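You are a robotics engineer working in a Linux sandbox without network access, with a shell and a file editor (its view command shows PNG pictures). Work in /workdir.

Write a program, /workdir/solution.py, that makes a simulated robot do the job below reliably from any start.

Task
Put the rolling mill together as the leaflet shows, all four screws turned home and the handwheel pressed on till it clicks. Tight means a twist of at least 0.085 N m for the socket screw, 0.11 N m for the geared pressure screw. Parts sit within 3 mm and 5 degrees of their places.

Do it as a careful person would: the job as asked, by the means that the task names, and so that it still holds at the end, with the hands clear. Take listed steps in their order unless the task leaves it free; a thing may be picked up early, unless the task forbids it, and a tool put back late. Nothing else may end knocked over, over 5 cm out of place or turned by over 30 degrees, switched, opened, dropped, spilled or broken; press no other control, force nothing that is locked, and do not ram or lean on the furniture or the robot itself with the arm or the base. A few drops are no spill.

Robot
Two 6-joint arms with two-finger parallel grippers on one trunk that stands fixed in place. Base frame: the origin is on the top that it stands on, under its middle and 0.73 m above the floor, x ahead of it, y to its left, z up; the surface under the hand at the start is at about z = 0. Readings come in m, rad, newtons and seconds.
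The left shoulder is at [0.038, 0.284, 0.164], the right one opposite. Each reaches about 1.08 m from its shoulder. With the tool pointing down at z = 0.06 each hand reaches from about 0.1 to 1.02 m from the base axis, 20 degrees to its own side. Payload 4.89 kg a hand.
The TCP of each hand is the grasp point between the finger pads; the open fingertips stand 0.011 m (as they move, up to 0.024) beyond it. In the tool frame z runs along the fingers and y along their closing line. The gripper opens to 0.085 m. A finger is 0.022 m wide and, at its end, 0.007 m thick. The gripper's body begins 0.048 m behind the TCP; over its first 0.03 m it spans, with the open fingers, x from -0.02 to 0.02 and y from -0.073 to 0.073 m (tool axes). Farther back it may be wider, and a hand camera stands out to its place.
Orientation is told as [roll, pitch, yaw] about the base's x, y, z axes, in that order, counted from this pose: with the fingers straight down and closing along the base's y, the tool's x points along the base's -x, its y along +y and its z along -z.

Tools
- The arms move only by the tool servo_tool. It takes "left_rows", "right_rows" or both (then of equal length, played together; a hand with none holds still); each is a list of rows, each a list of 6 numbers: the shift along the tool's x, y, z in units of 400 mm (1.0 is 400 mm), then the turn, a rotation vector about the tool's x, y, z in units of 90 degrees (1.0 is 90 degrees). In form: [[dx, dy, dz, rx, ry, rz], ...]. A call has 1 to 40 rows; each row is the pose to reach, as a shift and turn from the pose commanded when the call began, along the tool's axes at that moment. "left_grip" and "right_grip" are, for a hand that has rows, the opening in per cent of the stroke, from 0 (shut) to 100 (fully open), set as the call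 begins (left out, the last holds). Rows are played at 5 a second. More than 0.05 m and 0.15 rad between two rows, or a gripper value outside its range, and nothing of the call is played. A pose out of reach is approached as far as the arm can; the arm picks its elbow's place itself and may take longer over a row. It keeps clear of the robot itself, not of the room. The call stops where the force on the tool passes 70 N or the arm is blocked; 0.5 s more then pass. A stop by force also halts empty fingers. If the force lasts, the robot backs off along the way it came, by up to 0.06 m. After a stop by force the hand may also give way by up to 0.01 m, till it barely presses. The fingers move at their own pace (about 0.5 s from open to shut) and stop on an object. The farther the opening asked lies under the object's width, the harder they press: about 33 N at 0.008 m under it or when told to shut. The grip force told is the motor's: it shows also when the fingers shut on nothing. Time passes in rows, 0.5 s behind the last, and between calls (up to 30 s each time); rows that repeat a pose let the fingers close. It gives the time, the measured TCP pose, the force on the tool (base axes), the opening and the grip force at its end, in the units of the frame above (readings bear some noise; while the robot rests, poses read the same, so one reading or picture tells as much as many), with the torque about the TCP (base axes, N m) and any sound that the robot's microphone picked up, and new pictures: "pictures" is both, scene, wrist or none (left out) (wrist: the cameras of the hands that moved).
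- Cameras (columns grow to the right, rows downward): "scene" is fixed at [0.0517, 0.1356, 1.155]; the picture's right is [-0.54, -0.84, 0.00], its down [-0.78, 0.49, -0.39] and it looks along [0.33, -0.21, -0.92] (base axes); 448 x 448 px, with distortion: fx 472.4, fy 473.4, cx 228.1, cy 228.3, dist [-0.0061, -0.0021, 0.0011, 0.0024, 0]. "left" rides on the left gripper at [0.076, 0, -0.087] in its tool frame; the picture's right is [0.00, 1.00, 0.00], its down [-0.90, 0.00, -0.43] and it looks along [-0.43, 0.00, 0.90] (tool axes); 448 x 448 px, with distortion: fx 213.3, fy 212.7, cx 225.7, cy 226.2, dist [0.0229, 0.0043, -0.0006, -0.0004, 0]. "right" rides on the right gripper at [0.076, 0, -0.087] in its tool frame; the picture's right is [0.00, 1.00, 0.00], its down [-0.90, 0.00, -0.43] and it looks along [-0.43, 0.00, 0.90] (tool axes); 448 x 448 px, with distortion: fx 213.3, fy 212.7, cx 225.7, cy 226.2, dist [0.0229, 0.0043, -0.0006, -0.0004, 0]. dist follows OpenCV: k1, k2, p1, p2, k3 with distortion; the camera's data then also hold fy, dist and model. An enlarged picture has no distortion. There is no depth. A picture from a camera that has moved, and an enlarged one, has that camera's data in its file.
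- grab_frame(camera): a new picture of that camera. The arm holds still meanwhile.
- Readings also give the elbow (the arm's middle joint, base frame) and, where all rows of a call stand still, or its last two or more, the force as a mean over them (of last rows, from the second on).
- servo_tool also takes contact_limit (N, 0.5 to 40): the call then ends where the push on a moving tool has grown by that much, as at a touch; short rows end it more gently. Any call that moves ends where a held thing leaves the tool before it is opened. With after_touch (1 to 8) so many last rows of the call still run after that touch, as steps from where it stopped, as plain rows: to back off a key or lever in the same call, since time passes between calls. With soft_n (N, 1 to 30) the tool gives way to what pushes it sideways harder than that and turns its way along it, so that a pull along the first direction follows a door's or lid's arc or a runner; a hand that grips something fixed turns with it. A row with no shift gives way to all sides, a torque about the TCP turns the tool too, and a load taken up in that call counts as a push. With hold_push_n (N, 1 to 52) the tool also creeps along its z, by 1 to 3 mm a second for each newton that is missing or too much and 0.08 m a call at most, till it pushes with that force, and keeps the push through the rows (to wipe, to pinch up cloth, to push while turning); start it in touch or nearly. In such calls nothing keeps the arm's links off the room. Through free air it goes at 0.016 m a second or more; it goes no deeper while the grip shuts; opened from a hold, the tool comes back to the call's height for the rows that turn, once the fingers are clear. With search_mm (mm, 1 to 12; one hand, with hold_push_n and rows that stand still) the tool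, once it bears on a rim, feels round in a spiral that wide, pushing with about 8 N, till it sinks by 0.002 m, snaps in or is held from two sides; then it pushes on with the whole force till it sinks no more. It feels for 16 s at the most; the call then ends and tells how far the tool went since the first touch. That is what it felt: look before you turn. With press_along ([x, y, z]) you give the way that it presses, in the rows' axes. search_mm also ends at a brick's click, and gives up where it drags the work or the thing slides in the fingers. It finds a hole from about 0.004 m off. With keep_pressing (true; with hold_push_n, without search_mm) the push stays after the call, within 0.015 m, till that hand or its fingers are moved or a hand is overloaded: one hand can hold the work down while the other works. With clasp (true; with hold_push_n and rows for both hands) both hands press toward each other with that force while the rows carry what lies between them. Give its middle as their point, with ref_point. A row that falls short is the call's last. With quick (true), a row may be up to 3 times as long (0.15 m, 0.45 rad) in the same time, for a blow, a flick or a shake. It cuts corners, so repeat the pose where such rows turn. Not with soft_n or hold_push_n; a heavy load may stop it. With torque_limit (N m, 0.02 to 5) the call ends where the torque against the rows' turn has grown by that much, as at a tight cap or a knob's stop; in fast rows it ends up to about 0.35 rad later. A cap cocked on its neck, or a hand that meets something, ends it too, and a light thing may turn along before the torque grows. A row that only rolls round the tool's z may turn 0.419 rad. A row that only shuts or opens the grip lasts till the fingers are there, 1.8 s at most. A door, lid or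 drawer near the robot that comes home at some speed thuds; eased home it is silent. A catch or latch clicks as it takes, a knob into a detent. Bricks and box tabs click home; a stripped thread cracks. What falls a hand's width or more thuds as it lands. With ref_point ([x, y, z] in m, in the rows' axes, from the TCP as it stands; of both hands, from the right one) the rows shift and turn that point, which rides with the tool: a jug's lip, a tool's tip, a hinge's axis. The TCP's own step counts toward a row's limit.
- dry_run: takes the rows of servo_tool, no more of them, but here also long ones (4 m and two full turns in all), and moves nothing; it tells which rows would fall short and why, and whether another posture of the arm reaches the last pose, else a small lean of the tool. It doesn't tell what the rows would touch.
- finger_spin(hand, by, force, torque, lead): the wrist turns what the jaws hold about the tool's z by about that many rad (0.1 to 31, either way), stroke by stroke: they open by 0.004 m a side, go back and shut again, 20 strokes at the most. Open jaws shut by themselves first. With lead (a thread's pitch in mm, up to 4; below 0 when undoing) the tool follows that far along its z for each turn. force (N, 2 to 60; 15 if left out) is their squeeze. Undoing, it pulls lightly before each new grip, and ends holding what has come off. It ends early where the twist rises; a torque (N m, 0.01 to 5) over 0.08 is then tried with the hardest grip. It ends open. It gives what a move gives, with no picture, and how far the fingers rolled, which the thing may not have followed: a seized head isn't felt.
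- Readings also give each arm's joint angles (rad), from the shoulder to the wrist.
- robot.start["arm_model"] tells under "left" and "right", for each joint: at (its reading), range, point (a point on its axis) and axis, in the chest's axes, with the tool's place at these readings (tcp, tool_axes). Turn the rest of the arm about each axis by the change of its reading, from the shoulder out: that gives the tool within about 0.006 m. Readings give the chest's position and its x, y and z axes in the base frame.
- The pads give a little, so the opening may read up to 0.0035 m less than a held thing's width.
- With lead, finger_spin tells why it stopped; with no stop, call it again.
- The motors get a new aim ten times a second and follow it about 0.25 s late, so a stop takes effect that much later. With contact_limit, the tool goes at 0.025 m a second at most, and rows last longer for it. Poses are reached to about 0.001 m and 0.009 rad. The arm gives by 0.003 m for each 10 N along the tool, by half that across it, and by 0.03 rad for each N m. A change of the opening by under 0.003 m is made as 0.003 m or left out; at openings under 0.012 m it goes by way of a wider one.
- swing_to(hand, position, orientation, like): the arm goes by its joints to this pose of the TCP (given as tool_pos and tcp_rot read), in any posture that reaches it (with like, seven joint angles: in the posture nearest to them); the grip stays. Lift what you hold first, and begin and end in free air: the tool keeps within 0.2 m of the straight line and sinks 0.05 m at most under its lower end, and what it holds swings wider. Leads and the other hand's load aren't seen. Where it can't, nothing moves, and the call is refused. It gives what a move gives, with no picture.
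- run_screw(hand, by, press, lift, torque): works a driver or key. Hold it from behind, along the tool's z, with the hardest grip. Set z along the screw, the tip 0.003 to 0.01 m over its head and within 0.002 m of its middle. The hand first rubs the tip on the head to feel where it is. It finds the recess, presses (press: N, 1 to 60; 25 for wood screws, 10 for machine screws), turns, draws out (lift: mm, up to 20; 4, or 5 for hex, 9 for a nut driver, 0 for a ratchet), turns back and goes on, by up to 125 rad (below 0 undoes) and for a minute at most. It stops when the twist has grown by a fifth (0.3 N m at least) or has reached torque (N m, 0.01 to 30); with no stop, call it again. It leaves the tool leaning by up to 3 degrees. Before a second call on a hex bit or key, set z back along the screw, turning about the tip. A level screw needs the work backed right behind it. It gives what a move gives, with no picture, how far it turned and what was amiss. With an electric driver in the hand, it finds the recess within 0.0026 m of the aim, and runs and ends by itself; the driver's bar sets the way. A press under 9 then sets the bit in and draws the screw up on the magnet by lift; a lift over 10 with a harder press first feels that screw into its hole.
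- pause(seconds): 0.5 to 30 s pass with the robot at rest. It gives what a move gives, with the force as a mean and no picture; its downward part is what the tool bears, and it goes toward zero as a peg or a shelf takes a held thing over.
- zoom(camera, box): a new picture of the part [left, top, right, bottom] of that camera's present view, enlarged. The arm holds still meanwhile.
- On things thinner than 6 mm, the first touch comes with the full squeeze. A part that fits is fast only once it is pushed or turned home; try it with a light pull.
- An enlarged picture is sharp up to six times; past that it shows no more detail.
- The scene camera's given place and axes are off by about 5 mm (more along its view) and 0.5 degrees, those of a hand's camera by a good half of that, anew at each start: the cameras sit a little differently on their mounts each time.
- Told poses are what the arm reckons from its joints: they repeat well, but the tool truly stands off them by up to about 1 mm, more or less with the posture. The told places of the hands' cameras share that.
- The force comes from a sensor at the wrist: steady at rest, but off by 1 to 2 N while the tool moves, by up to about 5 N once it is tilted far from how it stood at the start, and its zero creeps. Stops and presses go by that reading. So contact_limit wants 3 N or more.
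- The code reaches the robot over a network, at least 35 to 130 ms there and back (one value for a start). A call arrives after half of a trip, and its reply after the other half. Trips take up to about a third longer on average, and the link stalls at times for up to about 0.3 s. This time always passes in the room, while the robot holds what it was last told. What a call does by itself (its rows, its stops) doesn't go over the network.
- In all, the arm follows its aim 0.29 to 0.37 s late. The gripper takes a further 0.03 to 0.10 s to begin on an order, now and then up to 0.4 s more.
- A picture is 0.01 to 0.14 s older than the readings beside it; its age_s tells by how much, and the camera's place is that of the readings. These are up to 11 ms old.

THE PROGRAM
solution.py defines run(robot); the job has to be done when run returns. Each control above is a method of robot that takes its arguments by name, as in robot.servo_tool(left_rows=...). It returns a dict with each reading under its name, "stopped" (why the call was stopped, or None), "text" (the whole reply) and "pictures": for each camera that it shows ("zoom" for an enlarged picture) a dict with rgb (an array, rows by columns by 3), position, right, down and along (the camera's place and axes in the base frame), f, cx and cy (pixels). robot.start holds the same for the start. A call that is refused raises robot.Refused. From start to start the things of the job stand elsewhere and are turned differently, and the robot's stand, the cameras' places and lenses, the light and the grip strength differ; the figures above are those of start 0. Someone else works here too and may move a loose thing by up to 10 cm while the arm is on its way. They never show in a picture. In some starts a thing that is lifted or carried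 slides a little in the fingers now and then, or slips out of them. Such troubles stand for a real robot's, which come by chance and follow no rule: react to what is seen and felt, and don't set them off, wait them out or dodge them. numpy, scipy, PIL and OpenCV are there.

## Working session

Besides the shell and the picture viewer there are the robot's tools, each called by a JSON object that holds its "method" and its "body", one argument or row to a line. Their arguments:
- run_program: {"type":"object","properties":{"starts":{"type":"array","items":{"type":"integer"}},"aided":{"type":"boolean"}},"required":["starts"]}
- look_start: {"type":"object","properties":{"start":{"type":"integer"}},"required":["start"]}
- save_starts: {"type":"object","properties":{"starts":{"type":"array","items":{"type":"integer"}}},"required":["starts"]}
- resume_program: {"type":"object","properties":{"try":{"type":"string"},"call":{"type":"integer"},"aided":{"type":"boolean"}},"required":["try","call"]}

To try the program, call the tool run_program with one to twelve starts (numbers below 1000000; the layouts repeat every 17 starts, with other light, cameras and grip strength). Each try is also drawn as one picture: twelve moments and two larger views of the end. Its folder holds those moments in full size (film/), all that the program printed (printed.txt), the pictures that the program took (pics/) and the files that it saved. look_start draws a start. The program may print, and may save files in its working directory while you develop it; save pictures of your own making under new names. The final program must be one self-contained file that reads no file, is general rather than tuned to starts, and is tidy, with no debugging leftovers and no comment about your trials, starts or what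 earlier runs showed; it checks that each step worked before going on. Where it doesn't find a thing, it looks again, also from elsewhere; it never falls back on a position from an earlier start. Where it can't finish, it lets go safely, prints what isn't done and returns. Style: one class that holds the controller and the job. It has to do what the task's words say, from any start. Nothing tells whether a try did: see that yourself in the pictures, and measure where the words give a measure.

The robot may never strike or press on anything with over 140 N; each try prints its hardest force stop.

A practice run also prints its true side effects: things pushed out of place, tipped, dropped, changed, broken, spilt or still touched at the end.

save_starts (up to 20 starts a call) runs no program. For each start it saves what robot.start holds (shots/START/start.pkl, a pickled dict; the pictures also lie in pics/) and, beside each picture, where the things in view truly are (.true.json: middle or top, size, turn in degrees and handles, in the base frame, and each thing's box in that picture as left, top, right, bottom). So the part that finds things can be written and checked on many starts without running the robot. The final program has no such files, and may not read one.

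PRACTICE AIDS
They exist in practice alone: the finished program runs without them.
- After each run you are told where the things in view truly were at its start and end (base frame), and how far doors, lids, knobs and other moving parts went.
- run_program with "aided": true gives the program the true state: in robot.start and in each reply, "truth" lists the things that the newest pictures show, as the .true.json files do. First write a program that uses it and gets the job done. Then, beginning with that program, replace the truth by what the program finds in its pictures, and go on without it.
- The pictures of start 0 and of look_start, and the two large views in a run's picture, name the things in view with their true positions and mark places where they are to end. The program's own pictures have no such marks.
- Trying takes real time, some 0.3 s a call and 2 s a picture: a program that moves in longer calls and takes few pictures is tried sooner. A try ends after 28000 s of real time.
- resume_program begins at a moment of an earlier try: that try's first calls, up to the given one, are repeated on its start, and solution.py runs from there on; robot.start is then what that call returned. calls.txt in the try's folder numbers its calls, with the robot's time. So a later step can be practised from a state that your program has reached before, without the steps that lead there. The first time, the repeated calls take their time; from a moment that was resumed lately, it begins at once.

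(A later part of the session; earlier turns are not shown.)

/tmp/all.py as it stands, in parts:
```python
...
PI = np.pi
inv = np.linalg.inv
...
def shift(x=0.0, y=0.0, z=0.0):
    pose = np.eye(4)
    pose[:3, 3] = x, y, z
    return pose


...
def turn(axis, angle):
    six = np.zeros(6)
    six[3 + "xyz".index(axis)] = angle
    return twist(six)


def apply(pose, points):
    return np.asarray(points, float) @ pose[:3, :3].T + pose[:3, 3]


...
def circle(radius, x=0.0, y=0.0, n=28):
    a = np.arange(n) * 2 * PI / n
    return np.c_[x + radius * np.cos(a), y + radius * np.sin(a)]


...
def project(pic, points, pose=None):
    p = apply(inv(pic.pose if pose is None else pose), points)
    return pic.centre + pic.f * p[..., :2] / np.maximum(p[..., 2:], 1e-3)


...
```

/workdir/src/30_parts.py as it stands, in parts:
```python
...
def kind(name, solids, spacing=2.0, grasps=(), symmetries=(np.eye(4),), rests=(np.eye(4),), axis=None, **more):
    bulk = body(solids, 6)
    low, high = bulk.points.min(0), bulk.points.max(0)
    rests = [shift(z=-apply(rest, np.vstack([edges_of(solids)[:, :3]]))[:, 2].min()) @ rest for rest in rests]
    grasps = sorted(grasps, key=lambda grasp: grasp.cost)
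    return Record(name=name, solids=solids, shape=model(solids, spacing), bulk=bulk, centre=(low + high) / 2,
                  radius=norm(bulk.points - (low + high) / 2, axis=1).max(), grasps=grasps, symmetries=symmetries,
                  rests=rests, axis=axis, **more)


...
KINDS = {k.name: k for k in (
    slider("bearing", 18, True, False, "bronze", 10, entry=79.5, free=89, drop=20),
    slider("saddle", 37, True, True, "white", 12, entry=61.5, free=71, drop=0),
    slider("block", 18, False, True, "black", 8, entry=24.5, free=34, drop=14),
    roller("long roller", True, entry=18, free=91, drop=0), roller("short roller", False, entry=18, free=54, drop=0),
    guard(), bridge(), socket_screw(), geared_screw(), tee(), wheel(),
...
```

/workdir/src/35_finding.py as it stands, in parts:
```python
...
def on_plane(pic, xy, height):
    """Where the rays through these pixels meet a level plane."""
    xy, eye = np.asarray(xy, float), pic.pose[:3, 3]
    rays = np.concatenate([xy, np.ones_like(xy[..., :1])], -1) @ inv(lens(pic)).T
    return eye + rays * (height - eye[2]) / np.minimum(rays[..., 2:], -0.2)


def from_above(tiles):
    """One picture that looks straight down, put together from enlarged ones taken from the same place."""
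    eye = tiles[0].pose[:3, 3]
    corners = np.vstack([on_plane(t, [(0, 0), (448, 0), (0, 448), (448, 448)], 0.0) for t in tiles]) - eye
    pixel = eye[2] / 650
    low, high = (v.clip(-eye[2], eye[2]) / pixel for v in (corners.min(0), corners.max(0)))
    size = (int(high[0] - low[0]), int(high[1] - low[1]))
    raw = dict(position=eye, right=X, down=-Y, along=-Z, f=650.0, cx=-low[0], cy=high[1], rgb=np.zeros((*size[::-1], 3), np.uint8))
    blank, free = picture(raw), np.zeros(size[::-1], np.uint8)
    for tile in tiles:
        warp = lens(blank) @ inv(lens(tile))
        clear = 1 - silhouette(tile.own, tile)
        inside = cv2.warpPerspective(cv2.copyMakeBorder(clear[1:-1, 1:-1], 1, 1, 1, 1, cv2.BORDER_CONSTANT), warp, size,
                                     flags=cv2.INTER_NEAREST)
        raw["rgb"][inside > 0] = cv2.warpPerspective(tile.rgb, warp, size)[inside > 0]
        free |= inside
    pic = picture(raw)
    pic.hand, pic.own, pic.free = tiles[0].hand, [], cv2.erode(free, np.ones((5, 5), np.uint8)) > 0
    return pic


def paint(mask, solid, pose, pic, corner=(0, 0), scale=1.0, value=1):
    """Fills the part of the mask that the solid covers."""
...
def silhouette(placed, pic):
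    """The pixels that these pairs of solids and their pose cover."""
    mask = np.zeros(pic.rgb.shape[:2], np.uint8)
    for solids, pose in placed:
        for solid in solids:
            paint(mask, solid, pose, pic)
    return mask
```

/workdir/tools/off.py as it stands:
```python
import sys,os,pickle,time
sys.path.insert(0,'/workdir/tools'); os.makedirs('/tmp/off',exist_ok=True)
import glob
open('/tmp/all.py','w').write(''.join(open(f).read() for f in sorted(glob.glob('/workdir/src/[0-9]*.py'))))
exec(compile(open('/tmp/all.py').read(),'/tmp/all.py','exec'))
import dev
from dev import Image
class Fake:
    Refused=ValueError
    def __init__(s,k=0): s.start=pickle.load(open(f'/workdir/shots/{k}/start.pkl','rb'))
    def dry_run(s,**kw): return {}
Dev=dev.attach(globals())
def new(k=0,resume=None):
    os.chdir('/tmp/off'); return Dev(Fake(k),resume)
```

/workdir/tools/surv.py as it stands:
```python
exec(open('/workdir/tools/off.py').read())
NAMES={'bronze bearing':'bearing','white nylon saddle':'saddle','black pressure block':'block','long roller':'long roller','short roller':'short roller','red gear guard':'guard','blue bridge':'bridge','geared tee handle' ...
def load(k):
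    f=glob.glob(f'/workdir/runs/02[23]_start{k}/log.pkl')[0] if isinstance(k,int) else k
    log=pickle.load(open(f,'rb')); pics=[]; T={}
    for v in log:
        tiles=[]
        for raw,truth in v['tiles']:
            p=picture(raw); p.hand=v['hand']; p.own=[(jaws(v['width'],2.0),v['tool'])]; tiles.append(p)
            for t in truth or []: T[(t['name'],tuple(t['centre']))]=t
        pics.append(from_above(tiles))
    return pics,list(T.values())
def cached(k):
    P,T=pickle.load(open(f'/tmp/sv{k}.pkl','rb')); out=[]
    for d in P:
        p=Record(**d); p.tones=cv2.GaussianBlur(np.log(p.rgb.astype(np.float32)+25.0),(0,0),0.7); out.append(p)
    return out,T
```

```bash
cd /workdir && python - <<'EOF'
s=open('src/35_finding.py').read()
s=s.replace('''        raw["rgb"][inside > 0] = cv2.warpPerspective(tile.rgb, warp, size)[inside > 0]
        free |= inside
''','''        rgb, both = cv2.warpPerspective(tile.rgb, warp, size).astype(np.float32), (inside & free) > 0
        if both.sum() > 200:
            rgb *= np.median((raw["rgb"][both] + 1.0) / (rgb[both] + 1.0))
        raw["rgb"][inside > 0] = rgb[inside > 0].clip(0, 255)
        free |= inside
''')
s+='''

# Ranges of greenness, warmth and brightness, each counted from the table's.
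TONES = {"table": (-0.055, 0.06, -0.2, 0.28, -1.2, 0.9), "wood": (-0.19, -0.03, 0.49, 0.95, -1.0, 0.8),
         "white": (-0.2, -0.065, -0.15, 0.32, -0.1, 2.0), "steel": (-0.2, -0.065, -0.17, 0.4, -0.55, 2.0),
         "black": (-0.26, -0.05, -0.2, 0.4, -3.0, -0.12), "blue": (-0.19, 0.0, -1.0, -0.19, -1.3, 0.9),
         "brass": (0.02, 0.3, 0.25, 1.6, -1.0, 2.0), "bronze": (-0.03, 0.17, 0.6, 2.0, -1.3, 1.2),
         "red": (-1.0, -0.24, 0.4, 2.0, -2.2, 0.6), "yellow": (0.05, 0.5, 0.6, 2.0, -0.6, 1.5)}
ALIKE = [{"white", "steel", "black"}, {"brass", "bronze", "yellow"}, {"wood"}, {"blue"}, {"red"}]


def shades(pic):
    red, green, blue = np.moveaxis(np.log(cv2.GaussianBlur(pic.rgb.astype(np.float32), (0, 0), 1.0) + 10), 2, 0)
    return np.dstack([green - (red + blue) / 2, red - blue, green])


def table_shade(pics):
    values = np.vstack([shades(pic)[pic.free][::7] for pic in pics])
    return np.median(values[(abs(values[:, 0] - 0.13) < 0.07) & (abs(values[:, 1]) < 0.35)], axis=0)


def sort_tones(pic, table):
    """Notes how much each pixel looks like each material."""
    values, pic.looks = shades(pic) - table, {}
    for tone, ranges in TONES.items():
        low, high = np.float32(ranges[::2]), np.float32(ranges[1::2])
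        inside = np.minimum(values - low, high - values) / np.float32([0.03, 0.1, 0.25])
        pic.looks[tone] = (np.minimum(np.minimum(inside[..., 0], inside[..., 1]), inside[..., 2]) + 0.5).clip(0, 1)


def evidence(part_kind, pic, known, region):
    """For each of the kind's materials: 1 where it shows, -1 where it doesn't, 0 where that can't be told."""
    layers = []
    for tone in part_kind.tones:
        alike = next(group for group in ALIKE if tone in group)
        taken = silhouette([([s for s in t.kind.solids if s.tone in alike or t.kind.name == "leaflet"], t.pose)
                            for t in known], pic)
        taken = cv2.dilate(taken, np.ones((5, 5), np.uint8)) > 0
        layers.append(np.where(taken, -0.5, 2 * pic.looks[tone] * region - 1) * pic.free)
    return np.dstack(layers).astype(np.float32)


def stencil_match(part_kind, pose, pic, layers, scale, slack):
    """Slides the kind's outline over the evidence by up to slack pixels; the best match and the pose there."""
    centre = apply(pose, part_kind.centre)
    middle_xy = project(pic, centre)
    xy = project(pic, apply(pose, part_kind.bulk.points[::3])) * scale
    corner = np.floor(xy.min(0)).astype(int) - 6
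    size = np.ceil(xy.max(0)).astype(int) + 7 - corner
    if size.max() > 400:
        return -1.0, pose
    labels = np.zeros(size[::-1], np.uint8)
    for solid in sorted(part_kind.solids, key=lambda s: apply(pose @ s.pose, [0, 0, (s.z0 + s.z1) / 2])[2]):
        paint(labels, solid, pose, pic, corner / scale, scale, 1 + part_kind.tones.index(solid.tone))
    ring = cv2.dilate(labels, np.ones((7, 7), np.uint8)) * (labels == 0)
    stencil = np.dstack([(labels == k) / np.count_nonzero(labels) - (ring == k) / np.count_nonzero(ring)
                         for k in range(1, 1 + len(part_kind.tones))]).astype(np.float32)
    window = cv2.warpAffine(layers, np.float32([[1, 0, slack - corner[0]], [0, 1, slack - corner[1]]]),
                            tuple(int(v) for v in size + 2 * slack), flags=cv2.INTER_NEAREST)
    _, best, _, where = cv2.minMaxLoc(cv2.matchTemplate(window, stencil, cv2.TM_CCORR))
    return best / 2, shift(*on_plane(pic, middle_xy + (np.array(where) - slack) / scale, centre[2]) - centre) @ pose


def sightings(part_kind, pic, known, region, support, rests):
    """Poses at which the picture may show a thing of this kind, each with how well its outline matches."""
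    radius = part_kind.radius * pic.f / (pic.pose[2, 3] - rests[0][2, 3])
    scale = min(1.0, (18 + 100 * part_kind.radius) / radius)
    layers = cv2.resize(evidence(part_kind, pic, known, region), None, fx=scale, fy=scale, interpolation=cv2.INTER_AREA)
    main = np.atleast_3d(layers)[..., 0].clip(0)
    reach = radius * scale
    mass = cv2.GaussianBlur(main, (0, 0), 0.3 * reach) - 0.8 * cv2.GaussianBlur(main, (0, 0), 0.9 * reach)
    found = []
    for _ in range(8):
        _, most, _, peak = cv2.minMaxLoc(mass)
        if most < 0.09:
            break
        cv2.circle(mass, peak, int(0.9 * reach), 0, -1)
        options = []
        for rest in rests:
            centre = apply(rest, part_kind.centre)
            height = support(on_plane(pic, np.array(peak) / scale, centre[2]))
            place = on_plane(pic, np.array(peak) / scale, centre[2] + height)
            for yaw in np.arange(0, 2 * PI / rest_symmetry(part_kind, rest), PI / 12):
                pose = shift(*place) @ turn("z", yaw) @ shift(*-centre) @ rest
                options.append(stencil_match(part_kind, pose, pic, layers, scale, int(0.6 * reach)))
        for score, pose in sorted(options, key=lambda o: -o[0])[:6]:
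            if score > 0.2:
                pivot = shift(*apply(pose, part_kind.centre))
                found.append(max((stencil_match(part_kind, pivot @ turn("z", a) @ inv(pivot) @ pose, pic, layers, scale, 4)
                                  for a in (-0.09, 0, 0.09)), key=lambda o: o[0]))
    return found


def rest_symmetry(part_kind, rest):
    """How many times the resting thing looks the same in one turn about the vertical."""
    return sum((rest @ s @ inv(rest))[2, 2] > 0.999 for s in part_kind.symmetries)
'''
open('src/35_finding.py','w').write(s)
s=open('src/30_parts.py').read()
s=s.replace('''    grasps = sorted(grasps, key=lambda grasp: grasp.cost)
''','''    grasps = sorted(grasps, key=lambda grasp: grasp.cost)
    tones = list(dict.fromkeys(s.tone for s in sorted(solids, key=lambda s: -np.ptp(s.a, axis=0).prod() * (s.z1 - s.z0))))
''')
s=s.replace("rests=rests, axis=axis, **more)","rests=rests, axis=axis, tones=tones, **more)")
open('src/30_parts.py','w').write(s)
EOF
cat > /tmp/t.py <<'EOF'
exec(open('/workdir/tools/surv.py').read())
for k in range(17):
    pics,T=load(k)
    pickle.dump(([dict(p.__dict__,tones=None) for p in pics],T),open(f'/tmp/sv{k}.pkl','wb'))
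COL=dict(table=(0,90,0),wood=(170,110,50),steel=(150,150,170),white=(255,255,255),black=(200,0,200),blue=(0,80,255),brass=(255,255,0),bronze=(255,150,0),red=(255,0,0))
ims=[]
for k in (0,5,11,12,14,16):
    pics,T=cached(k)
    b=[t for t in T if 'wheel' in t['name']][0]['centre'][1]+0.25
    p=min(pics,key=lambda p:abs(p.pose[1,3]-b))
    sort_tones(p,table_shade([q for q in pics if q.hand==p.hand]))
    im=np.zeros_like(p.rgb)
    for n,c in COL.items(): im[p.looks[n]>0.5]=c
    im=np.rot90(im*p.free[...,None]); ims.append(cv2.resize(np.ascontiguousarray(im),(800,436),interpolation=cv2.INTER_AREA))
Image.fromarray(np.vstack([np.hstack(ims[i:i+2]) for i in range(0,6,2)])).save('/workdir/v/a.png')
print({k:v.tones for k,v in KINDS.items()})
EOF
python /tmp/t.py
```

```text
{'bearing': ['bronze'], 'saddle': ['white'], 'block': ['black'], 'long roller': ['steel', 'black'], 'short roller': ['steel', 'black'], 'guard': ['red'], 'bridge': ['blue', 'steel'], 'socket screw': ['black'], 'geared screw': ['brass', 'steel'], 'tee': ['steel'], 'wheel': ['black'], 'frame': ['blue', 'steel'], 'rest': ['wood'], 'board': ['wood'], 'key': ['yellow', 'black'], 'leaflet': ['white']}
```

View /workdir/v/a.png

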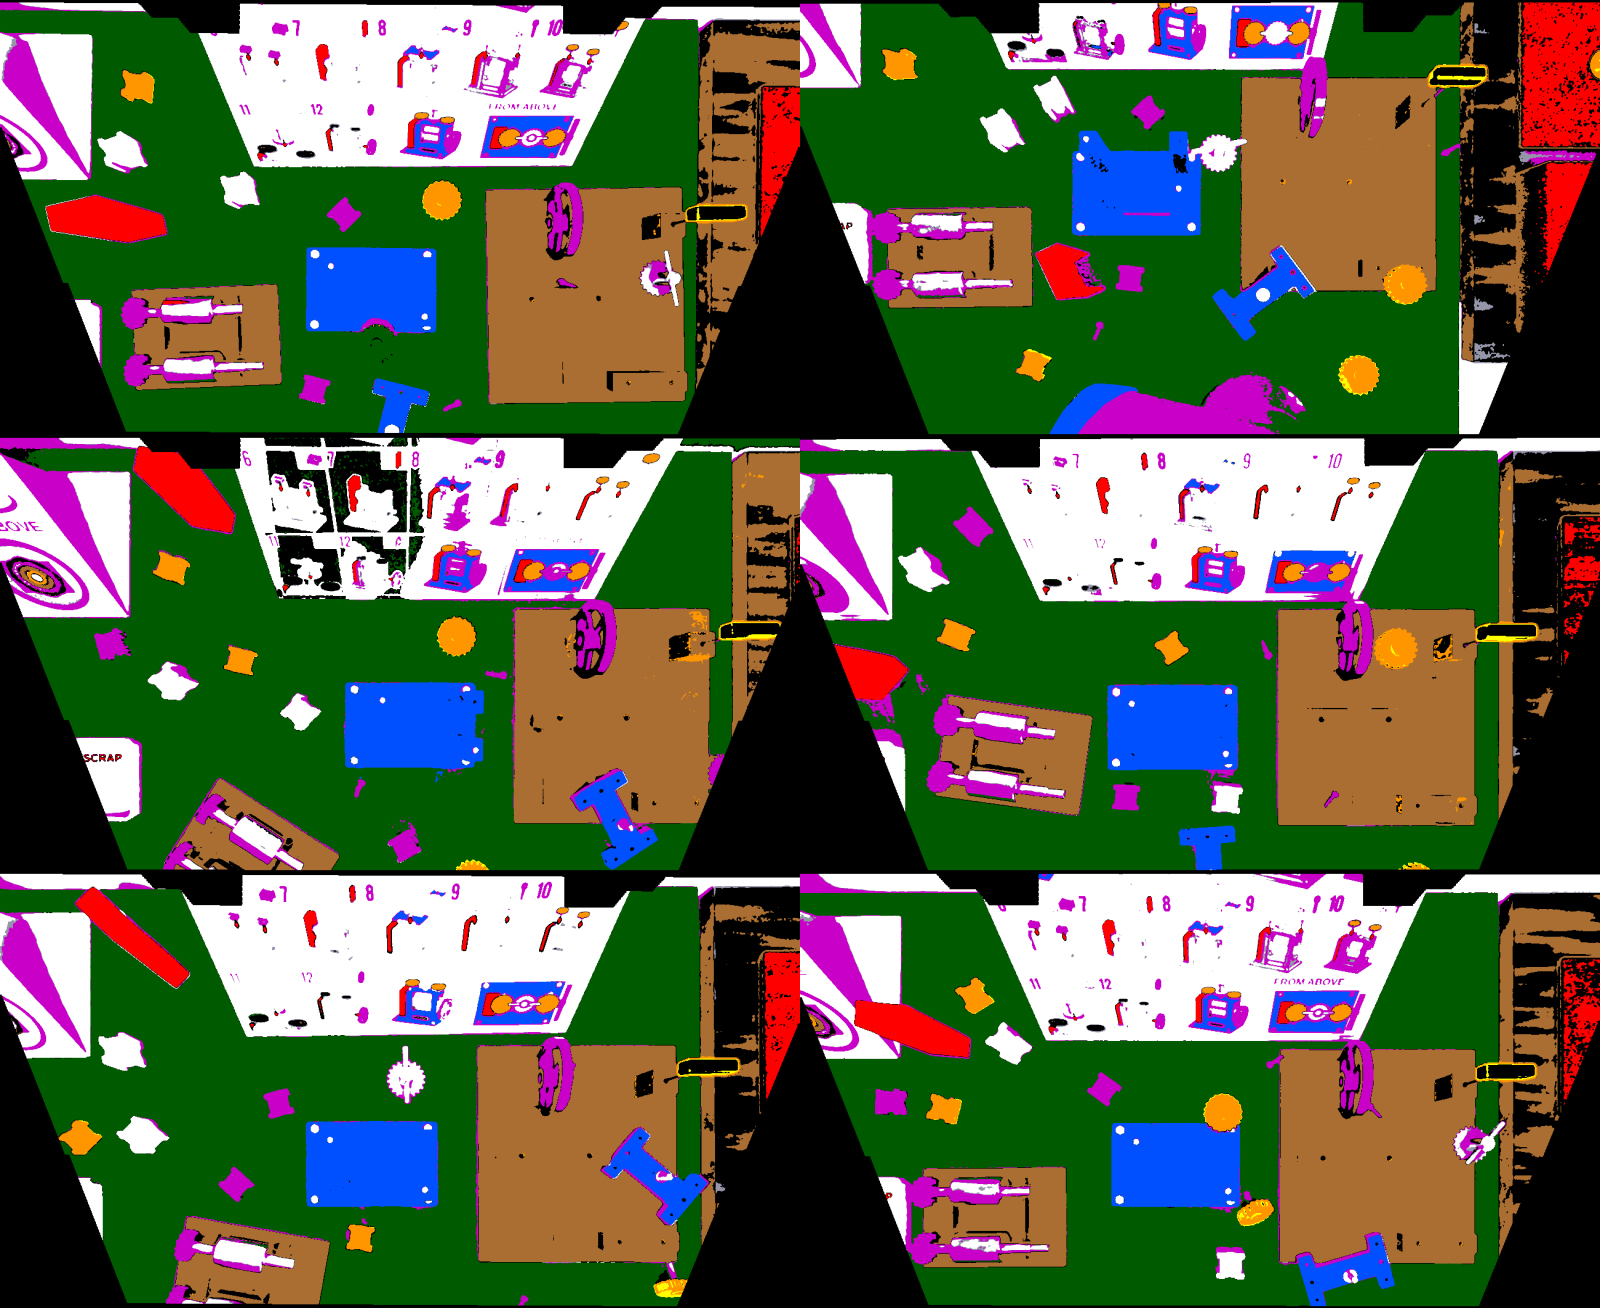

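```bash
cd /workdir && ls && wc -l src/*.py && cat build.sh && cat src/00*.py 2>/dev/null; cat src/10_geom.py src/15_pictures.py
```

```text
build.sh
foot
lg.sh
pics
runs
shots
solution.py
src
start0
tools
v
  219 src/10_geom.py
  125 src/15_pictures.py
  116 src/20_arm.py
  204 src/30_parts.py
  160 src/35_finding.py
  147 src/50_control.py
   79 src/60_look.py
  212 src/70_handle.py
   22 src/75_drive.py
   25 src/80_job.py
 1309 total
#!/bin/bash
# build.sh FOOTER  -> solution.py
cd /workdir; cat src/[0-9]*.py > solution.py; cat "$1" >> solution.py; python -c "
import importlib.util as u; s=u.spec_from_file_location('s','/workdir/solution.py'); m=u.module_from_spec(s); s.loader.exec_module(m)"
import functools
import itertools
from types import SimpleNamespace as Record

import cv2
import numpy as np
from scipy.spatial.transform import Rotation

MM = 0.001
PI = np.pi
inv = np.linalg.inv
norm = np.linalg.norm


# ---------------------------------------------------------------- poses

def shift(x=0.0, y=0.0, z=0.0):
    pose = np.eye(4)
    pose[:3, 3] = x, y, z
    return pose


def twist(six):
    """Pose from a shift and a rotation vector."""
    pose = shift(*six[:3])
    pose[:3, :3] = cv2.Rodrigues(np.array(six[3:], float))[0]
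    return pose


def untwist(pose):
    return np.r_[pose[:3, 3], Rotation.from_matrix(pose[:3, :3]).as_rotvec()]


def turn(axis, angle):
    six = np.zeros(6)
    six[3 + "xyz".index(axis)] = angle
    return twist(six)


def apply(pose, points):
    return np.asarray(points, float) @ pose[:3, :3].T + pose[:3, 3]


def apart(a, b):
    """One number for how far two poses differ; a radian counts as 0.1 m."""
    cosine = (np.trace(a[:3, :3].T @ b[:3, :3]) - 1) / 2
    return norm(a[:3, 3] - b[:3, 3]) + 0.1 * np.arccos(min(max(cosine, -1.0), 1.0))


def heading(pose):
    return np.arctan2(pose[1, 0], pose[0, 0])


def wrap(angle, period=2 * PI):
    return (angle + period / 2) % period - period / 2


DOWN = np.diag([-1.0, 1.0, -1.0, 1.0])


# ---------------------------------------------------------------- solids (sizes in mm)

def circle(radius, x=0.0, y=0.0, n=28):
    a = np.arange(n) * 2 * PI / n
    return np.c_[x + radius * np.cos(a), y + radius * np.sin(a)]


def cog(teeth, root, tip, root_width, tip_width):
    """Outline of a spur gear with one tooth on the x axis."""
    tooth = np.array([root - 0.5j * root_width, tip - 0.5j * tip_width,
                      tip + 0.5j * tip_width, root + 0.5j * root_width])
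    points = np.concatenate([tooth * np.exp(2j * PI * k / teeth) for k in range(teeth)])
    return np.c_[points.real, points.imag]


def prism(outline, z0, z1, tone, pose=np.eye(4), holes=()):
    """A counter-clockwise outline drawn out along z."""
    loops = [np.array(outline, float) * MM] + [np.array(h, float)[::-1] * MM for h in holes]
    return Record(loops=loops, z0=z0 * MM, z1=z1 * MM, tone=tone, pose=pose, back=inv(pose),
                  a=np.vstack(loops), b=np.vstack([np.roll(v, -1, 0) for v in loops]))


def box(x0, x1, y0, y1, z0, z1, tone, pose=np.eye(4), holes=()):
    x0, x1, y0, y1 = *sorted((x0, x1)), *sorted((y0, y1))
    return prism([(x0, y0), (x1, y0), (x1, y1), (x0, y1)], z0, z1, tone, pose, holes)


def rod(radius, z0, z1, tone, pose=np.eye(4), x=0.0, y=0.0, holes=()):
    return prism(circle(radius, x, y), z0, z1, tone, pose, holes)


def within(solid, xy):
    """Which of the points lie inside the solid's outline."""
    a, b = solid.a, solid.b
    x, y = xy[:, :1], xy[:, 1:2]
    straddles = (a[:, 1] > y) != (b[:, 1] > y)
    slope = (b[:, 0] - a[:, 0]) / (b[:, 1] - a[:, 1] + 1e-15)
    return (straddles & (x < a[:, 0] + (y - a[:, 1]) * slope)).sum(1) % 2 == 1


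def hidden(solids, points, eye):
    """Which of the points have a solid between them and the eye."""
    blocked = np.zeros(len(points), bool)
    for solid in solids:
        p = apply(solid.back, points)
        ray = apply(solid.back, eye) - p
        low = np.r_[solid.a.min(0), solid.z0]
        high = np.r_[solid.a.max(0), solid.z1]
        ta, tb = (low - p) / (ray + 1e-15), (high - p) / (ray + 1e-15)
        t0, t1 = np.minimum(ta, tb).max(1).clip(0), np.maximum(ta, tb).min(1).clip(None, 1)
        near = np.flatnonzero((t0 < t1) & ~blocked)
        if len(solid.a) > 4 and len(near):
            s = p[near, :2] + t0[near, None] * ray[near, :2]
            d = (t1 - t0)[near, None] * ray[near, :2]
            e = solid.b - solid.a
            wx, wy = solid.a[:, 0] - s[:, :1], solid.a[:, 1] - s[:, 1:]
            det = d[:, :1] * e[:, 1] - d[:, 1:] * e[:, 0] + 1e-18
            u, v = (wx * e[:, 1] - wy * e[:, 0]) / det, (wx * d[:, 1:] - wy * d[:, :1]) / det
            crosses = ((u >= 0) & (u <= 1) & (v >= 0) & (v <= 1)).any(1)
            near = near[crosses | within(solid, s + d / 2)]
        blocked[near] = True
    return blocked


def edges_of(solids):
    """Rows of start, end, the two faces' normals and whether the edge is sharp."""
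    rows = []
    for solid in solids:
        for loop in solid.loops:
            n = len(loop)
            along = np.roll(loop, -1, 0) - loop
            side = np.c_[along[:, 1], -along[:, 0], np.zeros(n)] / norm(along, axis=1)[:, None]
            before, up = np.roll(side, 1, 0), np.tile([0.0, 0.0, 1.0], (n, 1))
            low, high = np.c_[loop, np.full(n, solid.z0)], np.c_[loop, np.full(n, solid.z1)]
            for a, b, n1, n2 in ((high, np.roll(high, -1, 0), side, up), (low, np.roll(low, -1, 0), side, -up),
                                 (low, high, side, before)):
                axes = solid.pose[:3, :3].T
                rows.append(np.c_[apply(solid.pose, a), apply(solid.pose, b), n1 @ axes, n2 @ axes,
                                  (n1 * n2).sum(1) < 0.9])
    return np.vstack(rows)


def model(solids, spacing):
    """Solids with points spread along those of their edges that can show."""
    edges = edges_of(solids)
    length = norm(edges[:, 3:6] - edges[:, :3], axis=1)
    count = np.maximum(1, np.round(length / (spacing * MM))).astype(int)
    index = np.repeat(np.arange(len(edges)), count)
    part = np.concatenate([(np.arange(n) + 0.5) / n for n in count])
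    e = edges[index]
    points = e[:, :3] + (e[:, 3:6] - e[:, :3]) * part[:, None]
    keep = np.ones(len(e), bool)
    for solid in solids:
        for out, back in ((e[:, 6:9], e[:, 9:12]), (e[:, 9:12], e[:, 6:9])):
            p = apply(solid.back, points + (out - back * 0.5 * e[:, 12:]) * 0.1 * MM)
            covered = (p[:, 2] > solid.z0) & (p[:, 2] < solid.z1) & within(solid, p[:, :2])
            p = apply(solid.back, points + (out + back) * 0.1 * MM)
            buried = (p[:, 2] > solid.z0) & (p[:, 2] < solid.z1) & within(solid, p[:, :2])
            p = apply(solid.back, points + (out - back) * 0.1 * MM)
            flush = (p[:, 2] > solid.z0) & (p[:, 2] < solid.z1) & within(solid, p[:, :2])
            keep &= ~(buried | (covered & flush & (e[:, 12] > 0)))
    e, index = e[keep], index[keep]
    return Record(solids=solids, points=points[keep], along=(e[:, 3:6] - e[:, :3]) / length[index, None],
                  n1=e[:, 6:9], n2=e[:, 9:12], sharp=e[:, 12] > 0, index=index, part=part[keep],
                  size=np.minimum(length[index] / count[index] / (spacing * MM), 1.0))


# ---------------------------------------------------------------- distances

def body(solids, spacing):
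    """Solids taken as boxes and cylinders, with points along their edges."""
    places, halves, rounds, points = [], [], [], []
    for solid in solids:
        low, high = np.r_[solid.a.min(0), solid.z0], np.r_[solid.a.max(0), solid.z1]
        half, place = (high - low) / 2, solid.pose @ shift(*(low + high) / 2)
        radii = norm(solid.loops[0] - (low + high)[:2] / 2, axis=1)
        is_round = len(radii) > 8 and radii.min() > 0.8 * radii.max()
        ticks = [np.linspace(-h, h, int(np.ceil(2 * h / (spacing * MM))) + 1) for h in half]
        if is_round:
            ring = circle(half[0], n=max(3 * len(ticks[0]), 8))
            grid = np.c_[np.tile(ring, (len(ticks[2]), 1)), np.repeat(ticks[2], len(ring))]
        else:
            grid = np.vstack([list(itertools.product(*(t if k == axis else t[[0, -1]] for k, t in enumerate(ticks))))
                              for axis in range(3)])
        places.append(place)
        halves.append(half)
        rounds.append(is_round)
        points.append(apply(place, grid))
    return Record(places=np.array(places), halves=np.array(halves), rounds=np.array(rounds), points=np.vstack(points),
                  counts=np.array([len(p) for p in points]))


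def gather(placed):
    """One body from pairs of a body and its pose."""
    return Record(places=np.vstack([pose @ b.places for b, pose in placed]),
                  points=np.vstack([apply(pose, b.points) for b, pose in placed]),
                  **{key: np.concatenate([getattr(b, key) for b, _ in placed]) for key in ("halves", "rounds", "counts")})


def distances(bulk, points, which=slice(None)):
    """Signed distance of each point (columns) from each of the body's solids (rows)."""
    places, halves, rounds = bulk.places[which], bulk.halves[which], bulk.rounds[which]
    p = (points - places[:, None, :3, 3]) @ places[:, :3, :3]
    q = np.abs(p) - halves[:, None]
    q[rounds, :, 0] = np.hypot(p[rounds, :, 0], p[rounds, :, 1]) - halves[rounds, :1]
    q[rounds, :, 1] = -1.0
    return norm(q.clip(0), axis=2) + q.max(2).clip(None, 0)


def gap(a, b, enough):
    """The distance between two bodies, as far as it is under enough."""
    near = distances(b, a.places[:, :3, 3]) - norm(a.halves, axis=1) < enough
    if not near.any():
        return enough
    of_a, of_b = near.any(0), near.any(1)
    return min(enough, distances(b, a.points[np.repeat(of_a, a.counts)], of_b).min(),
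               distances(a, b.points[np.repeat(of_b, b.counts)], of_a).min())


# ---------------------------------------------------------------- pictures

def picture(raw):
    told = shift(*raw["position"])
    axes = np.column_stack([raw["right"], raw["down"], raw["along"]])
    told[:3, :3] = Rotation.from_matrix(axes).as_matrix()
    rgb = np.ascontiguousarray(raw["rgb"])
    tones = cv2.GaussianBlur(np.log(rgb.astype(np.float32) + 25.0), (0, 0), 0.7)
    return Record(rgb=rgb, tones=tones, told=told, pose=told, f=raw["f"], centre=np.array([raw["cx"], raw["cy"]]),
                  covers=[], free=None)


def project(pic, points, pose=None):
    p = apply(inv(pic.pose if pose is None else pose), points)
    return pic.centre + pic.f * p[..., :2] / np.maximum(p[..., 2:], 1e-3)


def sample(image, xy):
    flat = xy.reshape(-1, xy.shape[-2] if xy.ndim > 2 else 1, 2).astype(np.float32)
    values = cv2.remap(image, flat[..., 0], flat[..., 1], cv2.INTER_LINEAR, borderMode=cv2.BORDER_REPLICATE)
    return values.reshape(xy.shape[:-1] + image.shape[2:])


def showing(shape, pose, pic):
    """Indices of the model's edge points that the picture shows."""
    eye = apply(inv(pose), pic.pose[:3, 3])
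    ray = eye - shape.points
    f1, f2 = (ray * shape.n1).sum(1) > 0, (ray * shape.n2).sum(1) > 0
    world = apply(pose, shape.points)
    xy = project(pic, world)
    inside = (xy > 3).all(1) & (xy < np.array(pic.rgb.shape[1::-1]) - 4).all(1) & (world[:, 2] > -3 * MM)
    seen = np.flatnonzero(np.where(shape.sharp, f1 | f2, f1 != f2) & inside)
    if pic.free is not None:
        seen = seen[pic.free[xy[seen, 1].astype(int), xy[seen, 0].astype(int)]]
    lifted = shape.points[seen] + (shape.n1 + shape.n2)[seen] * 0.06 * MM
    keep = ~hidden(shape.solids, lifted, eye)
    for solids, place in pic.covers:
        keep &= ~hidden(solids, apply(inv(place) @ pose, lifted), apply(inv(place), pic.pose[:3, 3]))
    return seen[keep]


def edge_marks(shape, pose, pic, reach):
    """For each edge point in view, the picture's strongest edges across it, up to reach pixels off."""
    seen = showing(shape, pose, pic)
    if len(seen) < 4:
        return None
    world = apply(pose, shape.points[seen])
    xy = project(pic, world)
    along = project(pic, world + shape.along[seen] @ pose[:3, :3].T * MM) - xy
    length = norm(along, axis=1) + 1e-9
    along /= length[:, None]
    normal = along[:, ::-1] * [1, -1]
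    steps = np.arange(-reach - 2, reach + 3)
    line = xy[:, None] + normal[:, None] * steps[:, None]
    ahead, mid, behind = (sample(pic.tones, line + along[:, None] * k) for k in (1.5, 0.0, -1.5))
    profile = (ahead + mid + behind) / 3
    across = norm(profile[:, 2:] - profile[:, :-2], axis=2) / 2
    strength = (across - norm(ahead - behind, axis=2)[:, 1:-1] / 3).clip(0)
    left, here, right = across[:, :-2], across[:, 1:-1], across[:, 2:]
    peaks = np.where((here >= left) & (here > right), strength[:, 1:-1], 0)
    offset = steps[2:-2] + ((left - right) / (2 * np.minimum(left - 2 * here + right, -1e-6))).clip(-0.5, 0.5)
    best = np.argsort(-peaks, axis=1)[:, :4]
    peaks, offset = np.take_along_axis(peaks, best, 1), np.take_along_axis(offset, best, 1)
    return Record(pic=pic, seen=seen, xy=xy, normal=normal, offset=offset,
                  strength=peaks ** 2 / (peaks ** 2 + 0.04 ** 2) * (0.6 + 0.4 * np.tanh(peaks / 0.2)),
                  weight=shape.size[seen] * np.minimum(length / np.percentile(length, 75), 1.0))


def pull(marks, xy, spread):
    """How far each point is to move across its edge, and how much that counts."""
    gap = marks.offset - ((xy - marks.xy) * marks.normal).sum(1)[:, None]
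    match = marks.strength * np.exp(-0.5 * (gap / spread) ** 2)
    total = match.sum(1)
    return (match * gap).sum(1) / (total + 1e-9), marks.weight * total / (total + 0.15)


def solve(marks, pixels, sigma, spreads, start=None):
    """Unknowns, known beforehand to within sigma, that lay pixels(unknowns) on the marked edges."""
    x = np.zeros(len(sigma)) if start is None else start.copy()
    here = pixels(x)
    slopes = [np.empty((len(m.xy), len(x))) for m in marks]
    for k, step in enumerate(np.eye(len(x)) * 1e-5):
        for slope, m, a, b in zip(slopes, marks, here, pixels(x + step)):
            slope[:, k] = ((b - a) * m.normal).sum(1) / 1e-5
    slope = np.vstack(slopes)
    for spread in spreads:
        gap, weight = map(np.concatenate, zip(*(pull(m, xy, spread) for m, xy in zip(marks, pixels(x)))))
        weight = weight / (8 * max(spread, 1.0) ** 2)
        x += np.linalg.solve(slope.T @ (slope * weight[:, None]) + np.diag(sigma ** -2.0),
                             slope.T @ (gap * weight) - x * sigma ** -2.0)
    return x


def agreement(shape, pose, pics):
    """The share of the model's edges that the pictures bear out."""
    got = total = 0.0
    for marks in filter(None, (edge_marks(shape, pose, pic, 3) for pic in pics)):
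        got += marks.weight @ (marks.strength * np.exp(-0.5 * (marks.offset / 1.3) ** 2)).max(1)
        total += marks.weight.sum()
    return got / (total + 10.0)


def fit(shape, pose, pics, sigma, reaches=(12, 6, 3), axes=np.eye(3)):
    """Pose that lays the model on the pictures; sigma bounds its shift and turn along the given axes."""
    sigma = np.array(sigma, float)
    free = sigma > 0
    pivot = shift(*apply(pose, shape.points.mean(0)))
    pivot[:3, :3] = axes
    rest = inv(pivot) @ pose

    def posed(x):
        six = np.zeros(6)
        six[free] = x
        return pivot @ twist(six) @ rest

    x = np.zeros(free.sum())
    for reach in reaches:
        marks = list(filter(None, (edge_marks(shape, posed(x), pic, reach) for pic in pics)))
        if not marks:
            break
        x = solve(marks, lambda v: [project(m.pic, apply(posed(v), shape.points[m.seen])) for m in marks],
                  sigma[free], np.geomspace(reach / 1.7, max(reach / 4, 0.9), 6), x)
    return posed(x)
```

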